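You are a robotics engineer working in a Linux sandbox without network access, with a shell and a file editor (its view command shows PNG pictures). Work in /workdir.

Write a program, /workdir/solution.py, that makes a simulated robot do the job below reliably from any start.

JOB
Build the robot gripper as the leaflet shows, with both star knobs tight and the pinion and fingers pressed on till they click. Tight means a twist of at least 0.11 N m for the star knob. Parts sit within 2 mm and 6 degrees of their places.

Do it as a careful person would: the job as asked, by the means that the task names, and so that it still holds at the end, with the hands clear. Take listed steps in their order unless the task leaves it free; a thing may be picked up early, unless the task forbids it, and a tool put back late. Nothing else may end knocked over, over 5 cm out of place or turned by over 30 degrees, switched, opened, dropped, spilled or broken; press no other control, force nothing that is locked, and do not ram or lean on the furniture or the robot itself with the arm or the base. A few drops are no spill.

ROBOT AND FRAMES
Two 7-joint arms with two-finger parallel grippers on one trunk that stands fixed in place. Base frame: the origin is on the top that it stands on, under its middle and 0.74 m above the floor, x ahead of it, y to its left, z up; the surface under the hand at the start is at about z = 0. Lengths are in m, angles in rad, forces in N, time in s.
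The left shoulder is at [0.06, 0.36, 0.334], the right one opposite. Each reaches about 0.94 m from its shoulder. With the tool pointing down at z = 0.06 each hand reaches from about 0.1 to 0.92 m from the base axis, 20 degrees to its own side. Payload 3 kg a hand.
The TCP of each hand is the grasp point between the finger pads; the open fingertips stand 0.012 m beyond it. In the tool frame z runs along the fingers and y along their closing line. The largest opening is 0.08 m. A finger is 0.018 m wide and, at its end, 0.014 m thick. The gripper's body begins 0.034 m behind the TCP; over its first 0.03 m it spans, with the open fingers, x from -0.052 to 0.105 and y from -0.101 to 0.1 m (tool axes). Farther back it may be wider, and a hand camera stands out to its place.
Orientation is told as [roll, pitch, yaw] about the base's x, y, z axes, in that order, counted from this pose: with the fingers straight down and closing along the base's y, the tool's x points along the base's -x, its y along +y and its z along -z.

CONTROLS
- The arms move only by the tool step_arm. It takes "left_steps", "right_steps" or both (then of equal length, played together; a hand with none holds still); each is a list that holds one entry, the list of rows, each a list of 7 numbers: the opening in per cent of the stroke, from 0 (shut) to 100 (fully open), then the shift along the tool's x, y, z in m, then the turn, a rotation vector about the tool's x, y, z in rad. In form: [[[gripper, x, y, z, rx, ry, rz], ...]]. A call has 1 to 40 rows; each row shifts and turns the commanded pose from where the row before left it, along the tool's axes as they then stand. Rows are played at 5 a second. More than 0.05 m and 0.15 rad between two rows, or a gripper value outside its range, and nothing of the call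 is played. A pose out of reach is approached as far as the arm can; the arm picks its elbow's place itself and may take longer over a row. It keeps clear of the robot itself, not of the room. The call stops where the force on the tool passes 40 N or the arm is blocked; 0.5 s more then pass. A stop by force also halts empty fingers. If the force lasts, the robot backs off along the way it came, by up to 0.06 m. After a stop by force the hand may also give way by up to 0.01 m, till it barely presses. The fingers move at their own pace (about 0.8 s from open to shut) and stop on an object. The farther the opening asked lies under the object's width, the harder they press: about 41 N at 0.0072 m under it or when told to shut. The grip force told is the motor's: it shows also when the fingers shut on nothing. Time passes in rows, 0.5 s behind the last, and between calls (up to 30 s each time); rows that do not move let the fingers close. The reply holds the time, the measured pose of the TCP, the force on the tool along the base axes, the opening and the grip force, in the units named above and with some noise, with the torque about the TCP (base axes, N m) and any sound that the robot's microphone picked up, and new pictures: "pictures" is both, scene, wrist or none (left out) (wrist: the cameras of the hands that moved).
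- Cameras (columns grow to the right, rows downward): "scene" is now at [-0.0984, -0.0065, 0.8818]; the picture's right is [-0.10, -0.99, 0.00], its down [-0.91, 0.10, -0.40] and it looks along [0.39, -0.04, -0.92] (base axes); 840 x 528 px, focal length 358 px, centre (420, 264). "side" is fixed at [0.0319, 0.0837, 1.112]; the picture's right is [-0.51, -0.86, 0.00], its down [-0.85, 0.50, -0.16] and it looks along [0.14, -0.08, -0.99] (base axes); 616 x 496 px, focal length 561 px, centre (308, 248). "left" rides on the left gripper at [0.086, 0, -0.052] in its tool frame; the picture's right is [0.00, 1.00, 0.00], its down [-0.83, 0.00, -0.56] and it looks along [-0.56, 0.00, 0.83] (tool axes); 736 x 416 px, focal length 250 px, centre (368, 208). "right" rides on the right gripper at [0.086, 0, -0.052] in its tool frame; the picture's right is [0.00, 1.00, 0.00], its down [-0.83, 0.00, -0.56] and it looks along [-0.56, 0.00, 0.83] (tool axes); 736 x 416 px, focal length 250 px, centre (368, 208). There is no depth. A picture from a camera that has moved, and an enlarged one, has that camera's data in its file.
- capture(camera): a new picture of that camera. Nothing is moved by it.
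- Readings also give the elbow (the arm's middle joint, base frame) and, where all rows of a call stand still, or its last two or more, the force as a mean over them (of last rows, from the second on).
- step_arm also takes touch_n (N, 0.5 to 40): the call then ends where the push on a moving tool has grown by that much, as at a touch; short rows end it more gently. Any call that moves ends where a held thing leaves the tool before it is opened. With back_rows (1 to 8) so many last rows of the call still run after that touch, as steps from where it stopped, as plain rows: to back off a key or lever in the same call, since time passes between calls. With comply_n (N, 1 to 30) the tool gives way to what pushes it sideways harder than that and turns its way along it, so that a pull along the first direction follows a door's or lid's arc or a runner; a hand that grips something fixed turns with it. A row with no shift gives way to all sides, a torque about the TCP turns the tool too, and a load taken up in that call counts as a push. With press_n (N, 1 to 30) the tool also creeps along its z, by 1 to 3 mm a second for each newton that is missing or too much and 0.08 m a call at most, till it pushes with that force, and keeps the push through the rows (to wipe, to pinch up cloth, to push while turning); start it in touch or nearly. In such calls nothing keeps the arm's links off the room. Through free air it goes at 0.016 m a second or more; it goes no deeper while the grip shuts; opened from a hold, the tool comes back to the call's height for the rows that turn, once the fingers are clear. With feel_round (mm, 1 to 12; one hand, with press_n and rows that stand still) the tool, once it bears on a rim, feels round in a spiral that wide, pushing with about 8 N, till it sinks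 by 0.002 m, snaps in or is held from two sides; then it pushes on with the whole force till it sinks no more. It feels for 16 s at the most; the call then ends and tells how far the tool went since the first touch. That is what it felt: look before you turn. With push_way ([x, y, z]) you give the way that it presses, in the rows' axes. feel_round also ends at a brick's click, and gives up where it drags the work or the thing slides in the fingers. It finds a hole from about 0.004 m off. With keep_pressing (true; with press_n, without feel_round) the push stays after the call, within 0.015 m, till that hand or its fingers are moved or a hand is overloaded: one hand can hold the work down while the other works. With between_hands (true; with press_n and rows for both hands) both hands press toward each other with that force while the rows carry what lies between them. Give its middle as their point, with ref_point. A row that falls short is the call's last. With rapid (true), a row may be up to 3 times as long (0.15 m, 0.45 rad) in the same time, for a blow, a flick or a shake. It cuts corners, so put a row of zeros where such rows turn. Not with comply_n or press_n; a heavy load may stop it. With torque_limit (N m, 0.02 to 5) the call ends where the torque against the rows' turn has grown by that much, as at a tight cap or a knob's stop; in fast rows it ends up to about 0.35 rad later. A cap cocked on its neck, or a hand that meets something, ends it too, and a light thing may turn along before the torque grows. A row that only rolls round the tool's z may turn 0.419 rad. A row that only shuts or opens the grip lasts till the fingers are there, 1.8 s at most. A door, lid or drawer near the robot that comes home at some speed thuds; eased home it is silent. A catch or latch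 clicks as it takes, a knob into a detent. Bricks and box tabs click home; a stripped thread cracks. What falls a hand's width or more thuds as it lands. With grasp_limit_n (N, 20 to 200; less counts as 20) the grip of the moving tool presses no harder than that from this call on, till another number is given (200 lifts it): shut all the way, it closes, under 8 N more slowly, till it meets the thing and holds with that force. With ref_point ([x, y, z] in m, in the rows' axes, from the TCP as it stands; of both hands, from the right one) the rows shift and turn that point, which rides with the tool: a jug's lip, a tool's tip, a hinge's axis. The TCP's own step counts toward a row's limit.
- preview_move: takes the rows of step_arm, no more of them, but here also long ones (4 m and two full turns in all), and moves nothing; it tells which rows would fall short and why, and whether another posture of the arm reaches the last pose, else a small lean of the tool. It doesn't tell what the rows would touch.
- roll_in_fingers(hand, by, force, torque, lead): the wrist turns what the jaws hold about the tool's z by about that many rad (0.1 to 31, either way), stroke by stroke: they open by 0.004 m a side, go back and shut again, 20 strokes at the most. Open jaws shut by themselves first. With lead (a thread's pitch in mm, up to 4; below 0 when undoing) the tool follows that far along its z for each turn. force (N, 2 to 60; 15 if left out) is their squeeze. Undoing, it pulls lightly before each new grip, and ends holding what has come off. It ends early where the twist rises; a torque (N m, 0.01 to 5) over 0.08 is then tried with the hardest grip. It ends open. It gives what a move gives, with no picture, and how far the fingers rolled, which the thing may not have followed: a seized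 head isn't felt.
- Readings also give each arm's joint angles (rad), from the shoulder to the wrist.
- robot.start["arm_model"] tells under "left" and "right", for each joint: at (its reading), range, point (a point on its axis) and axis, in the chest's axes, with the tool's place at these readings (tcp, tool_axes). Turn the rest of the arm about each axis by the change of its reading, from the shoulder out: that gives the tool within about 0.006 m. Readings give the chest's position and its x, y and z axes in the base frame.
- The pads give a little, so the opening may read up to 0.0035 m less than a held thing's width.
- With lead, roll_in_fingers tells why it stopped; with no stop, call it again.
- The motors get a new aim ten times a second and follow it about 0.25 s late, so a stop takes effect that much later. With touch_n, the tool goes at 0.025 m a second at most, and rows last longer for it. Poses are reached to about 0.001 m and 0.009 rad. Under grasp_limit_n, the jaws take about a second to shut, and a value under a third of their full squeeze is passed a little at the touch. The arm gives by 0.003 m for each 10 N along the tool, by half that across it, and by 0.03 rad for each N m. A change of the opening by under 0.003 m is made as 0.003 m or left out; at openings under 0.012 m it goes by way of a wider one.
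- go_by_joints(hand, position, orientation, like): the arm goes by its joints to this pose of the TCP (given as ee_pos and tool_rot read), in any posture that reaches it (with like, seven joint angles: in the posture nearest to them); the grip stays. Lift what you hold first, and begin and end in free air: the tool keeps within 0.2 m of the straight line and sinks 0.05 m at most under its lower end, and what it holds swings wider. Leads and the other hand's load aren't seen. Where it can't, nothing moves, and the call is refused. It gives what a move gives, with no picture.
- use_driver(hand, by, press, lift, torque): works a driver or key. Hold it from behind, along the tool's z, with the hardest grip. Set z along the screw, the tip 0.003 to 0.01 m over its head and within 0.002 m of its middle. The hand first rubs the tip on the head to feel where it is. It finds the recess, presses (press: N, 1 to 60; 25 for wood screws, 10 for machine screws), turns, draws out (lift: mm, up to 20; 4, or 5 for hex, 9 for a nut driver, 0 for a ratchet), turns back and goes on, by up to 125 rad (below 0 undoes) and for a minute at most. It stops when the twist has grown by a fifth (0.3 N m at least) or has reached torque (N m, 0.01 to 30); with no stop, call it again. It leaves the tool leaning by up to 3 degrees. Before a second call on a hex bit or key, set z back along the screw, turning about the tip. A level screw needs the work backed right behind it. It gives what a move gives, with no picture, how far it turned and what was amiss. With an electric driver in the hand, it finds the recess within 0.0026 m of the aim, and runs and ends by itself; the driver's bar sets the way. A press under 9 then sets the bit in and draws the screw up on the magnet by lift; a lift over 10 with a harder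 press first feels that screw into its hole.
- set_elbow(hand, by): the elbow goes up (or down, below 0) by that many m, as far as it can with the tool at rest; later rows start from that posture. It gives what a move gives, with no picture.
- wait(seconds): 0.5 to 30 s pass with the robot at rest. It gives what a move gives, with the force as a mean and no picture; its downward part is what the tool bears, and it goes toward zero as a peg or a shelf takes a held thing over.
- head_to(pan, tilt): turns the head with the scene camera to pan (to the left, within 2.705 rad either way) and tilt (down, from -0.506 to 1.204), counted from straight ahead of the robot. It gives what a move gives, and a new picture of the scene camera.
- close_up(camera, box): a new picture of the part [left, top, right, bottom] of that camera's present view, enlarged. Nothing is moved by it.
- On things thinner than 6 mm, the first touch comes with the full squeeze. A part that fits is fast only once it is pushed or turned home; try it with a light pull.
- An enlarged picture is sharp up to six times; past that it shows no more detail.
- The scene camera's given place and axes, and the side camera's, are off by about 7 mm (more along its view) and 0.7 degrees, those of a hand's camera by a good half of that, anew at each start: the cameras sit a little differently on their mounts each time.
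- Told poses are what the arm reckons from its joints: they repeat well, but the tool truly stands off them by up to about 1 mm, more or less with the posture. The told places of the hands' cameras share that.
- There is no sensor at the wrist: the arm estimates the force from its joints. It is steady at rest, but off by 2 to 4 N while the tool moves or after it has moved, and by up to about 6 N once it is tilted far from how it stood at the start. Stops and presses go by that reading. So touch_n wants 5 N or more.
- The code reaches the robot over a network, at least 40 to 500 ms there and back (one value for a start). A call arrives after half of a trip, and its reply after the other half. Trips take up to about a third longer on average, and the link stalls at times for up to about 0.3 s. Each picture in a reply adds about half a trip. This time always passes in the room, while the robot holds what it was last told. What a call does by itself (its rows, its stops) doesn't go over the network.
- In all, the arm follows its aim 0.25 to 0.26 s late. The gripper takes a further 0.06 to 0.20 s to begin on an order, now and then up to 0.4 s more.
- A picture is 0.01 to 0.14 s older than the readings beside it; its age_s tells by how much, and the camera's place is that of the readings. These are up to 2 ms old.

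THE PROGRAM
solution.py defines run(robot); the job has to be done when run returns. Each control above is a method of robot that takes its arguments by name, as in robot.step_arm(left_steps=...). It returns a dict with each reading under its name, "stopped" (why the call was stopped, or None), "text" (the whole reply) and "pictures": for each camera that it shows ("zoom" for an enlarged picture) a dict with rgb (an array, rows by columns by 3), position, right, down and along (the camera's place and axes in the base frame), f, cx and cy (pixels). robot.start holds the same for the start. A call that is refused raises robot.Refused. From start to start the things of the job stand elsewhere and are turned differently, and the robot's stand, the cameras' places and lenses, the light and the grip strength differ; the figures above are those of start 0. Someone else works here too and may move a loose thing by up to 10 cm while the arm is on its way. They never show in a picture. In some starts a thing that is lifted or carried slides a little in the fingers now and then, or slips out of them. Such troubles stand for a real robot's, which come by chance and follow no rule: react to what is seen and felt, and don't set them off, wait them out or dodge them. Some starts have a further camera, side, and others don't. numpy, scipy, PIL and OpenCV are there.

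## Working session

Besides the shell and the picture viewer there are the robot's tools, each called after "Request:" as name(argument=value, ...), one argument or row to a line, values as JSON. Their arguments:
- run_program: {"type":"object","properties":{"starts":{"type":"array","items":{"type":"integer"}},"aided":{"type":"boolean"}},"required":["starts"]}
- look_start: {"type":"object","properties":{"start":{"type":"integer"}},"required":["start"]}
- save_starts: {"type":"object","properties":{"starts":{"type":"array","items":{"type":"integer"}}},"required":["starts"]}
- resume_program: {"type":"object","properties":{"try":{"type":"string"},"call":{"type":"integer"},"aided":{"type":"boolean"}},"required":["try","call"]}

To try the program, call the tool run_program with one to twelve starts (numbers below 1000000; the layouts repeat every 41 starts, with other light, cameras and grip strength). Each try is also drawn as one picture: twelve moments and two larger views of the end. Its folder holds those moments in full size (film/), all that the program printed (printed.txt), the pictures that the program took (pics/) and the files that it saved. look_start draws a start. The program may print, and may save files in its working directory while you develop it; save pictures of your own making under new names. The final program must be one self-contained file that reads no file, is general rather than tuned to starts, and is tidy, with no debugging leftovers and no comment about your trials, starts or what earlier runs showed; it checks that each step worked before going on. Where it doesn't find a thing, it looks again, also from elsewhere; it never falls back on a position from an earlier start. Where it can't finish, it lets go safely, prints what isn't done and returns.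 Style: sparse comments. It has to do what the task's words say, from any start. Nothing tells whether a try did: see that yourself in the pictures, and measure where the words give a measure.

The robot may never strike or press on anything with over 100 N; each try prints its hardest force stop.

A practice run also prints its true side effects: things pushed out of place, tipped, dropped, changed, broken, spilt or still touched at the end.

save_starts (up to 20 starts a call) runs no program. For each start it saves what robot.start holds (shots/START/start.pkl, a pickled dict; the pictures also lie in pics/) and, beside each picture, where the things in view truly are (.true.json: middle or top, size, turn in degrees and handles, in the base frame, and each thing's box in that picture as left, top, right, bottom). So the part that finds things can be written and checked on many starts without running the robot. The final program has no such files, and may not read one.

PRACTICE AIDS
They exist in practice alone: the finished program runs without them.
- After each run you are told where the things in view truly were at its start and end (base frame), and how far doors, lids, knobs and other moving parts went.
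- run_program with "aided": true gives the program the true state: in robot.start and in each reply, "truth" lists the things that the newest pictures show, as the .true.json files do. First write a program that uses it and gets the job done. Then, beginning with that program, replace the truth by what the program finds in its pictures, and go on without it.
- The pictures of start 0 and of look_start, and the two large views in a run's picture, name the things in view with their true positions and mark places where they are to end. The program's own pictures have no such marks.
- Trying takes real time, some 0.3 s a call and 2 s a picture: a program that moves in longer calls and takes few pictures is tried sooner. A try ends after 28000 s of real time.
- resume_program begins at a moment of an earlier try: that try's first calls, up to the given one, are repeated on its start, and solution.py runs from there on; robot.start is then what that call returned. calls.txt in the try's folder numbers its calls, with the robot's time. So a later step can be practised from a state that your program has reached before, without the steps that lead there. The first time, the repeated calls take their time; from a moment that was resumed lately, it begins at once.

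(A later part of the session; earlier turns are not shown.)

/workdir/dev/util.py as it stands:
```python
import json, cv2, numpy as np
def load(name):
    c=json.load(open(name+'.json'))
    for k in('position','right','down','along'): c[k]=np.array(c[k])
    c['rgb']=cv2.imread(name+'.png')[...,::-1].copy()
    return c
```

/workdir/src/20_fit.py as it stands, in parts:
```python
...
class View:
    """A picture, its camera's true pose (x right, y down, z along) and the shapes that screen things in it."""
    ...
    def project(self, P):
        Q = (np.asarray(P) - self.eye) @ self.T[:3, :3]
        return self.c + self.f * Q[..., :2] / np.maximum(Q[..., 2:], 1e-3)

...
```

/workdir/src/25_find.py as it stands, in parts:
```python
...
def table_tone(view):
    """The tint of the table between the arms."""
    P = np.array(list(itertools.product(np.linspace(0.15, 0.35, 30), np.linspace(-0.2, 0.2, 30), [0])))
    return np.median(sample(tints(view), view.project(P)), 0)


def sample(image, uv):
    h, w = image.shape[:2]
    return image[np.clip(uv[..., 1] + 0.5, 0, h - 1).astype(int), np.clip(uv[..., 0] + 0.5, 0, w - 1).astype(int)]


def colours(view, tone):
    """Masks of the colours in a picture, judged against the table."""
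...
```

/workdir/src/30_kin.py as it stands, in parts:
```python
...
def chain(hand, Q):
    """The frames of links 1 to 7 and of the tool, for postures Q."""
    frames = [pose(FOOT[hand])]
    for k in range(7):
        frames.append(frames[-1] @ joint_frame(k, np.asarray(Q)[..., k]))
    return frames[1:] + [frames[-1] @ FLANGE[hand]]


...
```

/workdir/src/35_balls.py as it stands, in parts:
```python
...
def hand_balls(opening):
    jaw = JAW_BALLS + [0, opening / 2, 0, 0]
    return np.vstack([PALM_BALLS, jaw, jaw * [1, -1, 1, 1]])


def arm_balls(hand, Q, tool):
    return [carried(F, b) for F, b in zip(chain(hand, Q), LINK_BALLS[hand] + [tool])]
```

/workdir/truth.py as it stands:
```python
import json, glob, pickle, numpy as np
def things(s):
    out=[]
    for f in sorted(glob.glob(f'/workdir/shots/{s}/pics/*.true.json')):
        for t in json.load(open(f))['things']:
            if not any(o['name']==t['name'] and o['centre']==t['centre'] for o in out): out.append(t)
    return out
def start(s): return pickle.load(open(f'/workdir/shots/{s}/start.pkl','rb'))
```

View /tmp/m2.png

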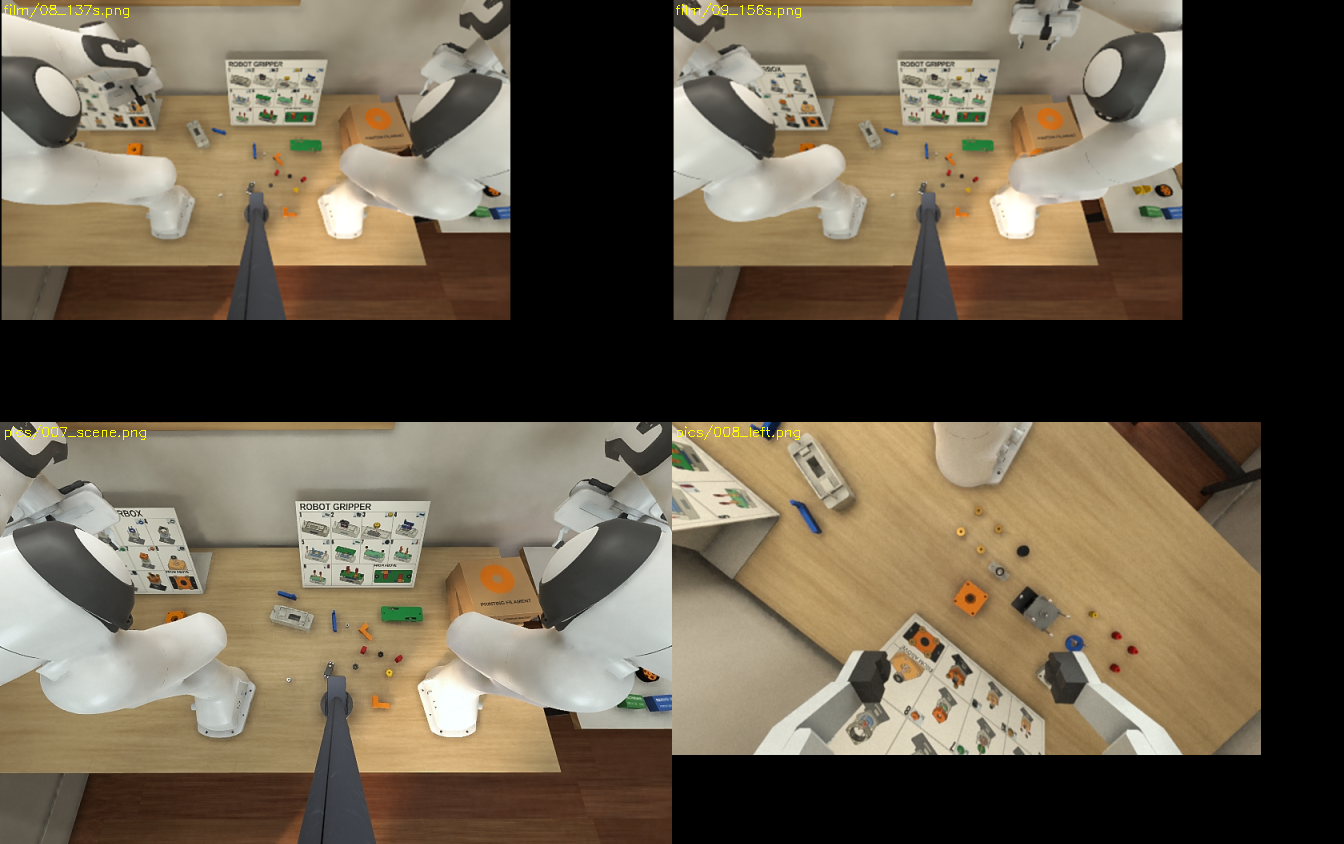

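```bash
cd /workdir; cat dev/lib.py dev/tr.py | head -70; cat > /tmp/t2.py <<'EOF'
import sys,pickle,glob
sys.path.insert(0,'/workdir/dev')
import lib
from lib import *
from tr import things,start
for f in sorted(glob.glob('runs/032_start69/c*trouble.state'))[:14:3]:
    s=pickle.load(open(f,'rb')); q=s['q'][1]
    B=arm_balls('right',q,hand_balls(0.08))
    print(f[-20:],[round(float((b[:,0]+b[:,3]).max()),3) for b in B], np.round(chain('right',q)[7][:3,3],3))
for L in range(41):
    st=start(L); v=View(st['pictures']['scene']); tone=table_tone(v); m=colours(v,tone)
    xs=np.arange(0.4,1.0,0.004); out=[]
    for y in np.arange(-0.5,0.61,0.05):
        P=np.c_[xs,xs*0+y,xs*0]; uv=v.project(P); w=sample(m['wood'],uv); g=sample(m['grey'],uv)
        k=[i for i in range(3,len(xs)-8) if w[i-3:i].all() and g[i+1:i+8].all()]
        if k: out.append(round(xs[k[-1]],3))
    T=things(L)
    print(L,[ (t['name'][:4],round(t['centre'][0],3)) for t in T if t['name'] in('leaflet',) or 'carton of or' in t['name']], np.percentile(out,(10,50,75,100)).round(3) if out else None,len(out))
EOF
python /tmp/t2.py
```

```text
import glob, sys
sys.path.insert(0,'/workdir/dev')
for _f in sorted(glob.glob('/workdir/src/[0-9]*.py')):
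    exec(compile(open(_f).read(),_f,'exec'))
from util import load
def draw(view, items, scale=1.0, flip=True, others=None):
    im=cv2.resize(view.rgb[...,::-1].copy(),None,fx=scale,fy=scale,interpolation=cv2.INTER_CUBIC)
    for k,(shape,T) in enumerate(items):
        oth=[o for o in items if o[1] is not T] if others is None else others
        idx,uv,n,w=view.edges(shape,T,margin=0)
        for p in (uv+0.5)*scale-0.5:
            cv2.circle(im,(int(round(p[0]*16)),int(round(p[1]*16))),14,[(0,255,0),(255,0,255),(255,255,0),(0,255,255)][k%4],-1,cv2.LINE_AA,4)
    return im[::-1,::-1].copy() if flip else im
def sheet(ims,cols,out):
    h=max(i.shape[0] for i in ims); w=max(i.shape[1] for i in ims)
    M=np.zeros(((len(ims)+cols-1)//cols*h,cols*w,3),np.uint8)
    for k,i in enumerate(ims): M[k//cols*h:k//cols*h+i.shape[0],k%cols*w:k%cols*w+i.shape[1]]=i
    cv2.imwrite(out,M)
np.set_printoptions(precision=3,suppress=True,linewidth=160)
def note(*a): print(*a)
def snap(*a,**k): pass
import pickle, json
def snapview(path):
    """View from a snap's pkl + the raw picture (found by camera pose)."""
    d=pickle.load(open(path,'rb')); import os
    for f in glob.glob(os.path.dirname(path)+'/pics/*.json'):
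        if f.endswith('true.json'): continue
        c=json.load(open(f))
        if abs(c['f']-d['f'])<0.06 and dist(c['position'],d['told'][:3,3])<1.5e-4 and abs(c['cx']-0.5-d['c'][0])<0.6 and abs(c['cy']-0.5-d['c'][1])<0.6:
            v=View(load(f[:-5]),offset(d['told'],d['T']),d['tool']); return v,d['poses']
VERBOSE=False
def mm(x): return np.round(np.asarray(x) * 1000, 1)
def say(*a): print(*a)
def trace(*a): pass
from lib import *
sys.path.insert(0,'/workdir')
from truth import things, start
NAMES = {"gripper body": "body", "servo": "servo", "slotted cover": "cover", "toothed rack": "rack", "spacer": "spacer",
         "finger tip": "tip", "pinion": "pinion", "star knob": "knob", "gripper finger": "finger"}
def true_parts(s):
    out=[]
    for t in things(s%41):
        c, yaw = np.array(t["centre"]), math.radians(t["yaw"])
        if t["name"] in NAMES:
            kind = NAMES[t["name"]]; R = rz(yaw)
            if kind == "finger" and t["tilt"] > 45: R = rz(yaw) @ turn((0, math.radians(t["tilt"]), 0))
            T = pose(c - R @ SHAPES[kind].middle, R)
            if t["tilt"] < 5: T[2, 3] = 0.012 * (kind == "cover")
            out.append((kind,T))
    return out
/c0043_trouble.state [0.121, 0.13, 0.175, 0.294, 0.562, 0.644, 0.607, 0.597] [ 0.514 -0.402  0.379]
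/c0046_trouble.state [0.121, 0.128, 0.183, 0.306, 0.57, 0.656, 0.621, 0.611] [ 0.531 -0.375  0.378]
/c0049_trouble.state [0.121, 0.128, 0.183, 0.306, 0.57, 0.656, 0.621, 0.611] [ 0.531 -0.375  0.378]
/c0052_trouble.state [0.121, 0.128, 0.183, 0.306, 0.57, 0.656, 0.621, 0.611] [ 0.531 -0.375  0.378]
/c0055_trouble.state [0.121, 0.128, 0.183, 0.306, 0.57, 0.656, 0.621, 0.611] [ 0.531 -0.375  0.378]
0 [('leaf', 0.612), ('cart', 0.46)] [0.52  0.724 0.744 0.748] 21
1 [('leaf', 0.624), ('cart', 0.46)] [0.522 0.536 0.732 0.736] 17
2 [('leaf', 0.605)] [0.504 0.62  0.724 0.724] 14
3 [('leaf', 0.532), ('leaf', 0.509)] [0.424 0.612 0.612 0.612] 15
4 [('leaf', 0.624), ('cart', 0.46)] [0.508 0.704 0.708 0.712] 21
5 [('leaf', 0.624), ('cart', 0.46)] [0.532 0.734 0.739 0.74 ] 22
6 [('cart', 0.41), ('leaf', 0.539)] [0.428 0.456 0.668 0.672] 18
7 [('leaf', 0.629), ('cart', 0.46)] [0.516 0.532 0.728 0.732] 20
8 [('leaf', 0.623)] [0.528 0.732 0.74  0.744] 21
9 [('leaf', 0.577)] [0.495 0.692 0.696 0.708] 19
10 [('cart', 0.46), ('leaf', 0.611)] [0.503 0.712 0.716 0.72 ] 19
11 [('leaf', 0.624)] [0.519 0.704 0.708 0.724] 19
12 [('leaf', 0.631)] [0.548 0.74  0.744 0.752] 21
13 [('leaf', 0.582)] [0.488 0.614 0.684 0.684] 18
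14 [('leaf', 0.582), ('cart', 0.41)] [0.473 0.652 0.664 0.676] 20
15 [('leaf', 0.577)] [0.476 0.672 0.68  0.68 ] 21
16 [('leaf', 0.613), ('cart', 0.46)] [0.52  0.732 0.736 0.736] 17
17 [('leaf', 0.615), ('cart', 0.46)] [0.496 0.504 0.708 0.712] 19
18 [('leaf', 0.587), ('cart', 0.46)] [0.492 0.732 0.732 0.74 ] 22
19 [('leaf', 0.624)] [0.508 0.704 0.712 0.716] 20
20 [('leaf', 0.615)] [0.54  0.756 0.76  0.768] 21
21 [('cart', 0.46), ('leaf', 0.635)] [0.516 0.7   0.704 0.708] 17
22 [('leaf', 0.575), ('cart', 0.41)] [0.48  0.684 0.688 0.692] 19
23 [('leaf', 0.62), ('cart', 0.46)] [0.535 0.74  0.752 0.756] 19
24 [('leaf', 0.589)] [0.487 0.72  0.728 0.732] 19
25 [('leaf', 0.625), ('cart', 0.46)] [0.504 0.7   0.704 0.708] 21
26 [('cart', 0.46), ('leaf', 0.624)] [0.508 0.624 0.72  0.724] 21
27 [('leaf', 0.624)] [0.532 0.738 0.74  0.744] 22
28 [('leaf', 0.533), ('leaf', 0.508)] [0.412 0.596 0.6   0.604] 17
29 [('leaf', 0.614)] [0.508 0.684 0.724 0.724] 21
30 [('cart', 0.46), ('leaf', 0.615)] [0.5   0.712 0.716 0.732] 21
31 [('leaf', 0.626), ('cart', 0.46)] [0.54  0.64  0.752 0.756] 21
32 [('leaf', 0.624)] [0.512 0.704 0.72  0.728] 21
33 [('leaf', 0.608)] [0.516 0.734 0.74  0.744] 20
34 [('leaf', 0.627)] [0.536 0.736 0.74  0.748] 22
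35 [('leaf', 0.634), ('cart', 0.46)] [0.564 0.76  0.764 0.772] 22
36 [('leaf', 0.624)] [0.5   0.692 0.706 0.84 ] 19
37 [('leaf', 0.564), ('cart', 0.41)] [0.464 0.668 0.676 0.68 ] 21
38 [('leaf', 0.581), ('cart', 0.46)] [0.47  0.716 0.72  0.724] 19
39 [('cart', 0.46)] [0.491 0.71  0.712 0.716] 18
40 [('leaf', 0.609), ('cart', 0.46)] [0.504 0.724 0.73  0.736] 19
```

View /workdir/runs/032_start69/film.png

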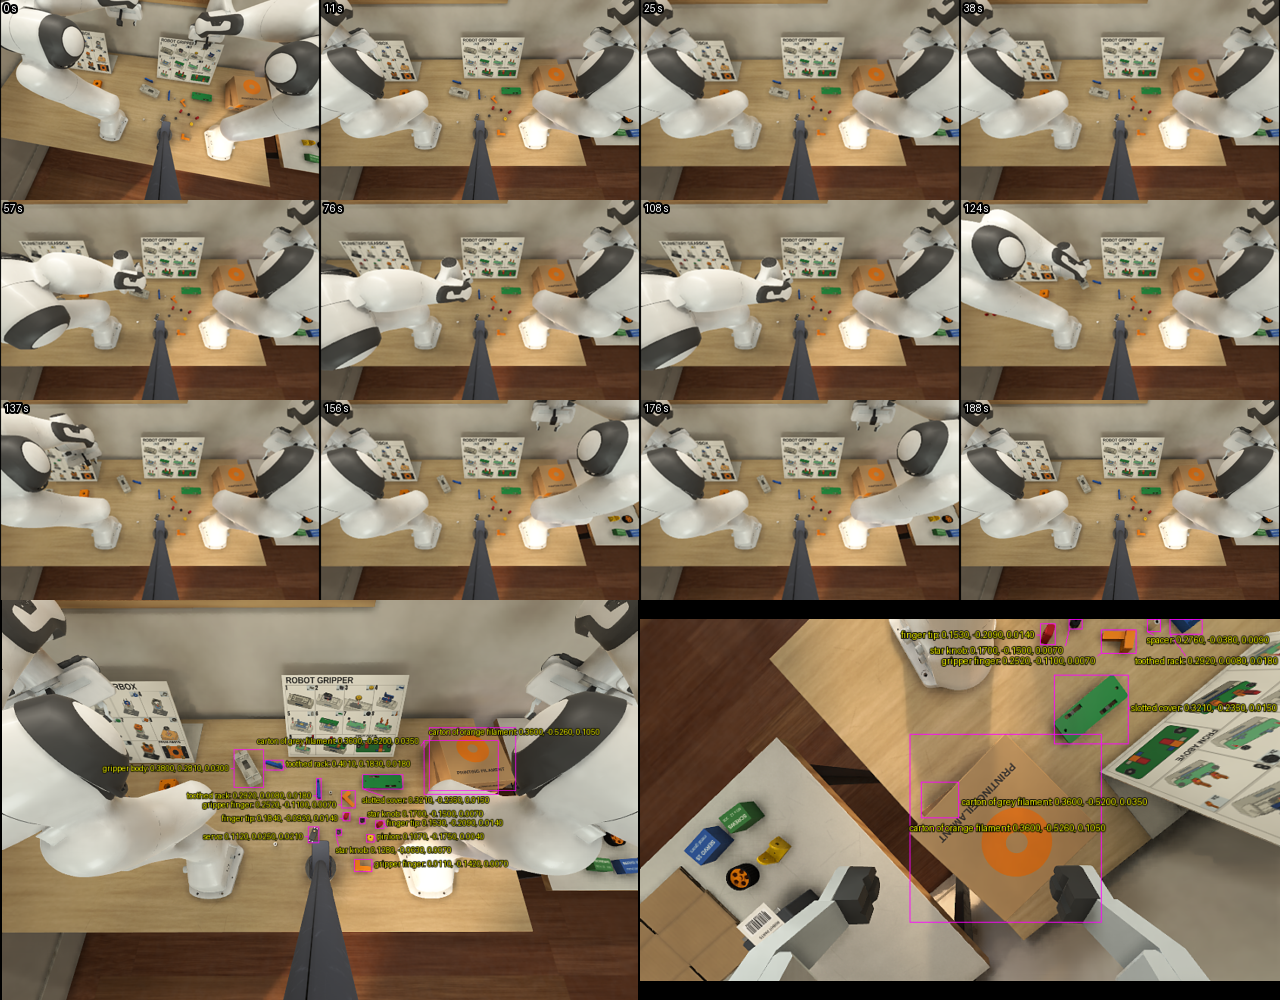

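```bash
cd /workdir; ls; wc -l src/*; ls dev; cat build.py
```

```text
build.py
dev
mont2.py
montage.py
old
pics
runs
shots
solution.py
src
start0
truth.py
v
    85 src/00_head.py
   119 src/10_shape.py
   123 src/15_parts.py
   175 src/20_fit.py
   225 src/25_find.py
    68 src/30_kin.py
    40 src/35_balls.py
   179 src/40_space.py
   188 src/50_arm.py
   114 src/60_rig.py
   211 src/65_scout.py
   365 src/70_handling.py
   153 src/75_plan.py
   242 src/80_build.py
    86 src/90_run.py
  2373 total
allmock.sh
base.py
body.pkl
body2.pkl
diag.py
ed.py
hooks.py
lib.py
mock.py
pmodels.py
probe_data.pkl
resume.py
st.py
state66.pkl
t1.py
t10.py
t11.py
t12.py
t13.py
t14.py
t15.py
t16.py
t17.py
t18.py
t19.py
t2.py
t20.py
t21.py
t22.py
t23.py
t24.py
t25.py
t26.py
t3.py
t30.py
t31.py
t32.py
t33.py
t34.py
t35.py
t36.py
t37.py
t38.py
t39.py
t4.py
t40.py
t41.py
t42.py
t43.py
t44.py
t45.py
t46.py
t5.py
t6.py
t7.py
t8.py
t9.py
tr.py
tri.py
util.py
x0.py
x1.py
x2.py
x3.py
x4.py
x4s.py
x5.py
x6.py
x7.py
x8.py
x9.py
xdrop.py
xres.py
"""build.py [final] [extra files]: concatenates src into solution.py"""
import glob, sys
final = 'final' in sys.argv
text = ''.join(open(f).read() for f in sorted(glob.glob('/workdir/src/[0-9]*.py')))
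if final:
    text = ''.join(l for l in text.splitlines(True) if '#DEV' not in l)
else:
    text += open('/workdir/dev/hooks.py').read()
    for f in sys.argv[1:]:
        text += '\n\n' + open(f).read()
compile(text, 'solution.py', 'exec')
open('/workdir/solution.py', 'w').write(text)
print(len(text.splitlines()), 'lines')
```

```bash
cd /workdir; cat src/00_head.py src/40_space.py src/60_rig.py
```

```text
"""Builds the robot gripper kit. Part frames and models are in mm, everything else in m."""
import itertools
import math
from collections import namedtuple
from functools import partial

import cv2
import numpy as np
from scipy.sparse.csgraph import dijkstra
from scipy.spatial import ConvexHull
from scipy.spatial.distance import cdist
from scipy.spatial.transform import Rotation

MM = 0.001
PI = math.pi
X, Y, Z = np.eye(3)
UP = Z
DOWN = np.diag([-1.0, 1.0, -1.0])
HANDS = ("left", "right")


# ---------------------------------------------------------------- poses

def pose(p=(0, 0, 0), R=None):
    T = np.eye(4)
    T[:3, 3] = p
    if R is not None:
        T[:3, :3] = R
    return T


def turn(v):
    return cv2.Rodrigues(np.array(v, float))[0]


def rotvec(R):
    return Rotation.from_matrix(R).as_rotvec()


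def rz(a):
    return turn((0, 0, a))


def at(x=0.0, y=0.0, z=0.0, yaw=0.0):
    return pose(np.array([x, y, z]) * MM, rz(yaw))


def inv(T):
    return pose(-T[:3, :3].T @ T[:3, 3], T[:3, :3].T)


def put(T, P):
    return np.asarray(P) @ T[:3, :3].T + T[:3, 3]


def nudge(T, d):
    """Shifts and turns T along its own axes."""
    return T @ pose(d[:3], turn(d[3:]))


def offset(A, B):
    """The nudge that takes A to B."""
    D = inv(A) @ B
    return np.r_[D[:3, 3], rotvec(D[:3, :3])]


def lifted(T, h):
    return pose(UP * h) @ T


def heading(T):
    return math.atan2(T[1, 0], T[0, 0])


def wrap(a, period=2 * PI):
    return (a + period / 2) % period - period / 2


def unit(v):
    return v / np.maximum(np.linalg.norm(v, axis=-1, keepdims=True), 1e-12)


def dist(a, b=0.0):
    return float(np.linalg.norm(np.asarray(a) - b))



# ---------------------------------------------------------------- keeping clear

SWAY = np.array([1, 1, 1, 1, 0.6, 0.6, 0.3])


def box(T, x0, x1, y0, y1, z0, z1):
    """A box in the frame T, as its own frame and half its size."""
    low, high = np.array([x0, y0, z0]) * MM, np.array([x1, y1, z1]) * MM
    return T @ pose((low + high) / 2), (high - low) / 2


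def filling(boxes):
    """Balls that cover these boxes."""
    balls = []
    for T, half in boxes:
        r = max(half.min(), 5 * MM)
        axes = [np.linspace(-1, 1, math.ceil(1.5 * max(h - r, 0) / r) + 1) * max(h - r, 0) for h in half]
        balls += [(*put(T, p), 1.2 * r) for p in itertools.product(*axes)]
    return np.array(balls).reshape(-1, 4)


def clearance(boxes, P):
    """The distance from the points P to the nearest box."""
    return np.min([np.linalg.norm(np.maximum(np.abs(put(inv(T), P)) - half, 0), axis=-1) for T, half in boxes], 0)


def ball_gap(A, B):
    d = (A[..., :3] ** 2).sum(-1)[..., None] + (B[..., :3] ** 2).sum(-1)[..., None, :]
    d -= 2 * A[..., :3] @ np.swapaxes(B[..., :3], -1, -2)
    return (np.sqrt(np.maximum(d, 0)) - A[..., 3:] - B[..., None, :, 3]).min((-1, -2))


def strain(hand, Q):
    """How awkward the postures Q are."""
    slack = np.minimum(Q - LOW, HIGH - Q)
    return (0.25 * Q[..., 2] ** 2 + 0.2 * Q[..., 4] ** 2 + 0.1 * Q[..., 0] ** 2 + 0.01 * Q[..., 6] ** 2
            + (np.maximum(0.35 - slack, 0) ** 2).sum(-1) * 8 + np.maximum(Q[..., 3] + 0.9, 0) ** 2 * 6)


def tightness(room):
    return 2 * max(1 - room / 0.015, 0) ** 2


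class Space:
    """The room around one arm whose tool fills the given balls, and has to stay away from the barred poses."""

    def __init__(self, hand, tool, boxes, balls, barred):
        self.hand, self.tool, self.balls, self.barred = hand, tool, balls, barred
        frames = np.array([inv(T) for T, _ in boxes])
        self.axes, self.origin = frames[:, :3, :3].reshape(-1, 3), frames[:, :3, 3].ravel()
        self.half = np.concatenate([half for _, half in boxes])
        self.base = BASE_BALLS[hand]

    def gap(self, B):
        q = (np.abs(B[..., :3] @ self.axes.T + self.origin) - self.half).reshape(B.shape[:-1] + (-1, 3))
        gap = (np.sqrt((np.maximum(q, 0) ** 2).sum(-1).min(-1)) - B[..., 3]).min(-1)
        floor = (B[..., 2] - B[..., 3]).min(-1) + 0.5 * MM
        return np.where(floor < 0, floor, np.minimum(gap, ball_gap(B, self.balls)))

    def tool_room(self, poses):
        B = carried(np.asarray(poses), self.tool)
        return np.minimum(self.gap(B), ball_gap(B, self.base))

    def arm_room(self, Q):
        links = arm_balls(self.hand, Q, self.tool)
        wrist = np.concatenate(links[4:], -2)
        own = np.min([ball_gap(wrist, self.base), ball_gap(wrist, np.concatenate(links[:2], -2)) - 25 * MM,
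                      ball_gap(links[7], links[4][..., :5, :])], 0)
        return np.minimum(own, self.gap(np.concatenate(links[1:7], -2) + [0, 0, 0, 10 * MM]))

    def room(self, Q):
        return np.minimum(self.arm_room(Q), self.tool_room(chain(self.hand, Q)[7]))

    def stance(self, poses):
        """The cost and first posture of the best way to pass through these tool poses, or None."""
        families = [postures(self.hand, T, margin=0.05) for T in poses]
        gaps = [offset(T, B) for T in poses for B in self.barred]
        if not all(len(f) for f in families) or any(dist(d[:3]) < 0.015 and dist(d[3:]) < 0.25 for d in gaps):
            return None
        order = np.argsort(strain(self.hand, families[-1]))
        for some in (order[:12], order[12::3]):
            steps = [families[-1][some]]
            cost = np.zeros(len(some))
            for family in families[-2::-1]:
                d = np.linalg.norm(steps[-1][:, None] - family, axis=2)
                cost += np.where(d.min(1) < 0.8, 0, np.inf)
                steps.append(family[d.argmin(1)])
            Q = np.array(steps)
            if len(some):
                room = self.arm_room(Q).min(0)
                cost += strain(self.hand, Q).max(0) + np.where(room > 0, np.maximum(1 - room / 0.03, 0) ** 2, np.inf)
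                if cost.min() < np.inf:
                    return float(cost.min()), Q[-1, cost.argmin()]
        return None

    def lane(self, T, back):
        """The cost and first posture of a straight move that ends at T and begins that far back, or None."""
        path = [pose(back * k) @ T for k in np.linspace(1, 0, 6)]
        room = self.tool_room(path).min()
        stance = room > MM and self.stance([path[0], path[-1]])
        return (stance[0] + tightness(room), stance[1]) if stance else None

    def free_roll(self, q):
        """How far the hand can roll on about its own axis."""
        rolls = np.linspace(0.1, FULL_STROKE, 30)
        Q = q + rolls[:, None] * np.eye(7)[6]
        blocked = (Q[:, 6] > 2.5) | (self.tool_room(chain(self.hand, Q)[7]) < 6 * MM)
        return rolls[blocked].min(initial=FULL_STROKE) - 0.1

    def hubs(self, ends):
        """Postures to pass by: spread over the table with the tool down, and around both ends."""
        rng = np.random.default_rng(0)
        folds = [(-0.75, -2.75), (-0.3, -2.5), (0.1, -2.3), (-0.45, -2.15), (0.15, -1.8), (-0.9, -2.4)]
        nodes = [(q1, q2, 0, q4, 0, q2 - q4, q7) for q1 in np.arange(-2, 2.1, 0.5) for q2, q4 in folds
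                 for q7 in (ends[0][6], ends[1][6], (ends[0][6] + ends[1][6]) / 2)]
        for q in ends:
            T = chain(self.hand, q)[7]
            for shift in [(0, 0, 0.05), (0, 0, 0.12), (0, 0, 0.22), (0.1, 0, 0.05), (-0.1, 0, 0.1), (0.15, 0, 0.15)]:
                nodes += nearest(self.hand, pose(shift) @ T, q)
            nodes += list(q + rng.normal(0, 0.25, (25, 7)))
        Q = np.clip(nodes, LOW + 0.05, HIGH - 0.05)
        return Q[(self.room(Q) > 0.02) & (chain(self.hand, Q)[7][:, 2, 3] > 0.1)]

    def by_hubs(self, q0, q1, passable):
        nodes = np.vstack([q0, q1, self.hubs((q0, q1))])
        places = chain(self.hand, nodes)[7][:, :3, 3]
        cost = 0.3 + cdist(nodes * SWAY, nodes * SWAY) + 2 * cdist(places, places)
        cost[0, 1] = cost[1, 0] = np.inf
        for _ in range(500):
            before, path = dijkstra(cost, indices=1, return_predecessors=True)[1], [0]
            if before[0] < 0:
                break
            while path[-1] != 1:
                path.append(before[path[-1]])
            blocked = next(((a, b) for a, b in zip(path, path[1:]) if not passable(nodes[a], nodes[b])), None)
            if not blocked:
                return list(nodes[path[1:]])
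            cost[blocked] = cost[blocked[::-1]] = np.inf
        return None

    @staticmethod
    def by_trees(q0, q1, passable):
        """Grows a tree of ways from each end till the two meet, then cuts the corners."""
        rng, trees = np.random.default_rng(0), ([[q0]], [[q1]])

        def closest(tree, q):
            return tree[np.linalg.norm((np.array([way[-1] for way in tree]) - q) * SWAY, axis=1).argmin()]

        for _ in range(4000):
            k = int(len(trees[1]) < len(trees[0]))
            aim = np.clip(q0 + rng.uniform(-0.3, 1.3) * (q1 - q0) + rng.normal(0, 0.8, 7), LOW + 0.05, HIGH - 0.05)
            way = closest(trees[k], aim)
            q = way[-1] + (aim - way[-1]) * min(rng.uniform(0.15, 0.7) / dist(aim, way[-1]), 1)
            if passable(way[-1], q):
                trees[k].append(way + [q])
                rest = closest(trees[1 - k], q)
                if passable(q, rest[-1]):
                    way, found = (way + [q] + rest[::-1])[::1 - 2 * k], []
                    while len(way) > 1:
                        way = way[next(i for i in range(len(way) - 1, 0, -1) if i == 1 or passable(way[0], way[i])):]
                        found.append(way[0])
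                    return found
        return None

    def route(self, q0, q1):
        """Postures to go by from q0 to q1 with room to spare, or None."""
        room = np.minimum(self.room(np.array([q0, q1])) - MM, 0.015)
        lowest = min(*chain(self.hand, np.array([q0, q1]))[7][:, 2, 3], 0.1) - 0.02

        def passable(a, b):
            Q = np.linspace(a, b, 3 + int(np.abs(a - b) @ [30, 30, 25, 25, 15, 12, 8]))
            near = [np.linalg.norm(Q - q, axis=1) for q in (q0, q1)]
            need = np.minimum(0.015, np.minimum(room[0] + 0.03 * near[0], room[1] + 0.03 * near[1]))
            return (chain(self.hand, Q)[7][:, 2, 3].min() > lowest
                    and all((self.room(Q[k::4]) > need[k::4]).all() for k in (2, 0, 1, 3) if k < len(Q)))

        return [q1] if passable(q0, q1) else self.by_hubs(q0, q1, passable) or self.by_trees(q0, q1, passable)


# ---------------------------------------------------------------- the table and the two arms

PARKED = {hand: np.array([0.7 * s, -0.45, 0, -2.35, 0, 1.4, -0.8 * s]) for hand, s in zip(HANDS, (1, -1))}
MAST = ([box(at(yaw=k * PI / 4), -49, 49, -20, 20, 0, 60) for k in range(4)]
        + [box(at(), -34, 34, -34, 34, 60, 84), box(at(), -110, 75, -25, 25, 84, 107),
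           box(pose((0, 0, 0.104), turn((0, -0.11, 0))), -40, 16, -22, 22, 0, 900), box(at(), -200, -20, -70, 70, 780, 1000)])
FENCES = [box(at(), 735, 1200, -1500, 1500, 0, 1200), box(at(), -600, 800, 790, 1200, 0, 1200)]


class Thing:
    """A part of the kit. Its source is the wide picture that showed it, till it has been seen from close by."""

    def __init__(self, kind, T, merit=1.0, source=None):
        self.kind, self.shape, self.T, self.merit, self.source = kind, SHAPES[kind], T, merit, source
        self.members = [(kind, np.eye(4))]

    def boxes(self, T=None):
        T = self.T if T is None else T
        return [box(T @ seat, *b) for kind, seat in self.members for b in BULK[kind]]

    def points(self, T=None):
        corners = list(itertools.product(*zip(self.shape.low, self.shape.high)))
        return put(self.T if T is None else T, corners)

    @property
    def middle(self):
        return put(self.T, self.shape.middle)

    @property
    def upright(self):
        return self.T[2, 2] > 0.98

    @property
    def spin(self):
        """How far to look for its heading."""
        return 0 if self.kind == "spacer" and self.upright else 0.06

    def set_member(self, n, kind, seat):
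        self.members[n:n + 1] = [(kind, seat)]
        self.shape = merged([(SHAPES[k], S) for k, S in self.members])

    def drop_member(self):
        self.members.pop()
        self.set_member(0, *self.members[0])


class Clutter:
    kind = "clutter"

    def __init__(self, T, size, source=None):
        self.T, self.size, self.source = T, np.array(size), source

    def boxes(self):
        return [(lifted(self.T, self.size[2] / 2), self.size / 2)]


class Rig:
    def __init__(self, robot):
        self.link = Link(robot)
        self.arms = [Arm(self.link, hand) for hand in HANDS]
        self.things, self.bulky, self.clutter = [], [], []

    def other(self, arm):
        return self.arms[arm is self.arms[0]]

    def everything(self, skip=()):
        return [t for t in self.things + self.bulky + self.clutter if t not in skip]

    def space(self, arm, opening, skip=(), beside=None, load=np.zeros((0, 4))):
        """The room for an arm with that opening and load, beside the other arm's balls (parked, if not given)."""
        other = self.other(arm).hand
        beside = arm_balls(other, PARKED[other], hand_balls(0.08)) if beside is None else beside
        balls = np.vstack([np.vstack(beside) + [0, 0, 0, 25 * MM], BASE_BALLS[other]])
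        boxes = MAST + FENCES + [b for t in self.everything(skip) for b in t.boxes()]
        return Space(arm.hand, np.vstack([hand_balls(min(opening, 0.08)), load]), boxes, balls, arm.barred)

    def travel(self, arm, q):
        """Brings an arm to a posture, and plans anew where it strays."""
        other = self.other(arm)
        load = filling(arm.load.boxes(arm.hold) if arm.load else [])
        space = self.space(arm, arm.width, (), arm_balls(other.hand, other.q, hand_balls(other.width)), load)
        for _ in range(4):
            route = space.route(arm.q, q)
            if route is None:
                break
            if all(arm.follow(via) for via in route):
                return
        arm.barred.append(chain(arm.hand, q)[7])
        raise Trouble(f"the {arm.hand} arm finds no free way")

    def park(self, arm):
        if dist(arm.q, PARKED[arm.hand]) > 0.2:
            self.travel(arm, PARKED[arm.hand])

    def engage(self, arm, q):
        self.park(self.other(arm))
        self.travel(arm, q)

    def effort(self, arm, q):
        """The cost of bringing an arm to that posture."""
        other = self.other(arm)
        return 0.12 * dist(arm.q, q) + 0.3 * (dist(other.q, PARKED[other.hand]) > 0.2)

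    def viewpoints(self, arm, P, height, yaws=np.arange(12) * PI / 6):
        """(cost, posture, heading) for upright poses of the hand from which its camera sees P."""
        space, found = self.space(arm, arm.width), []
        for yaw in yaws:
            T = pose(P + UP * height, rz(yaw) @ DOWN) @ pose((0.35 * height - 0.07, 0, 0))
            stance = space.tool_room(T) > 0.02 and space.stance([T])
            if stance:
                found.append((*stance, yaw))
        return found
```

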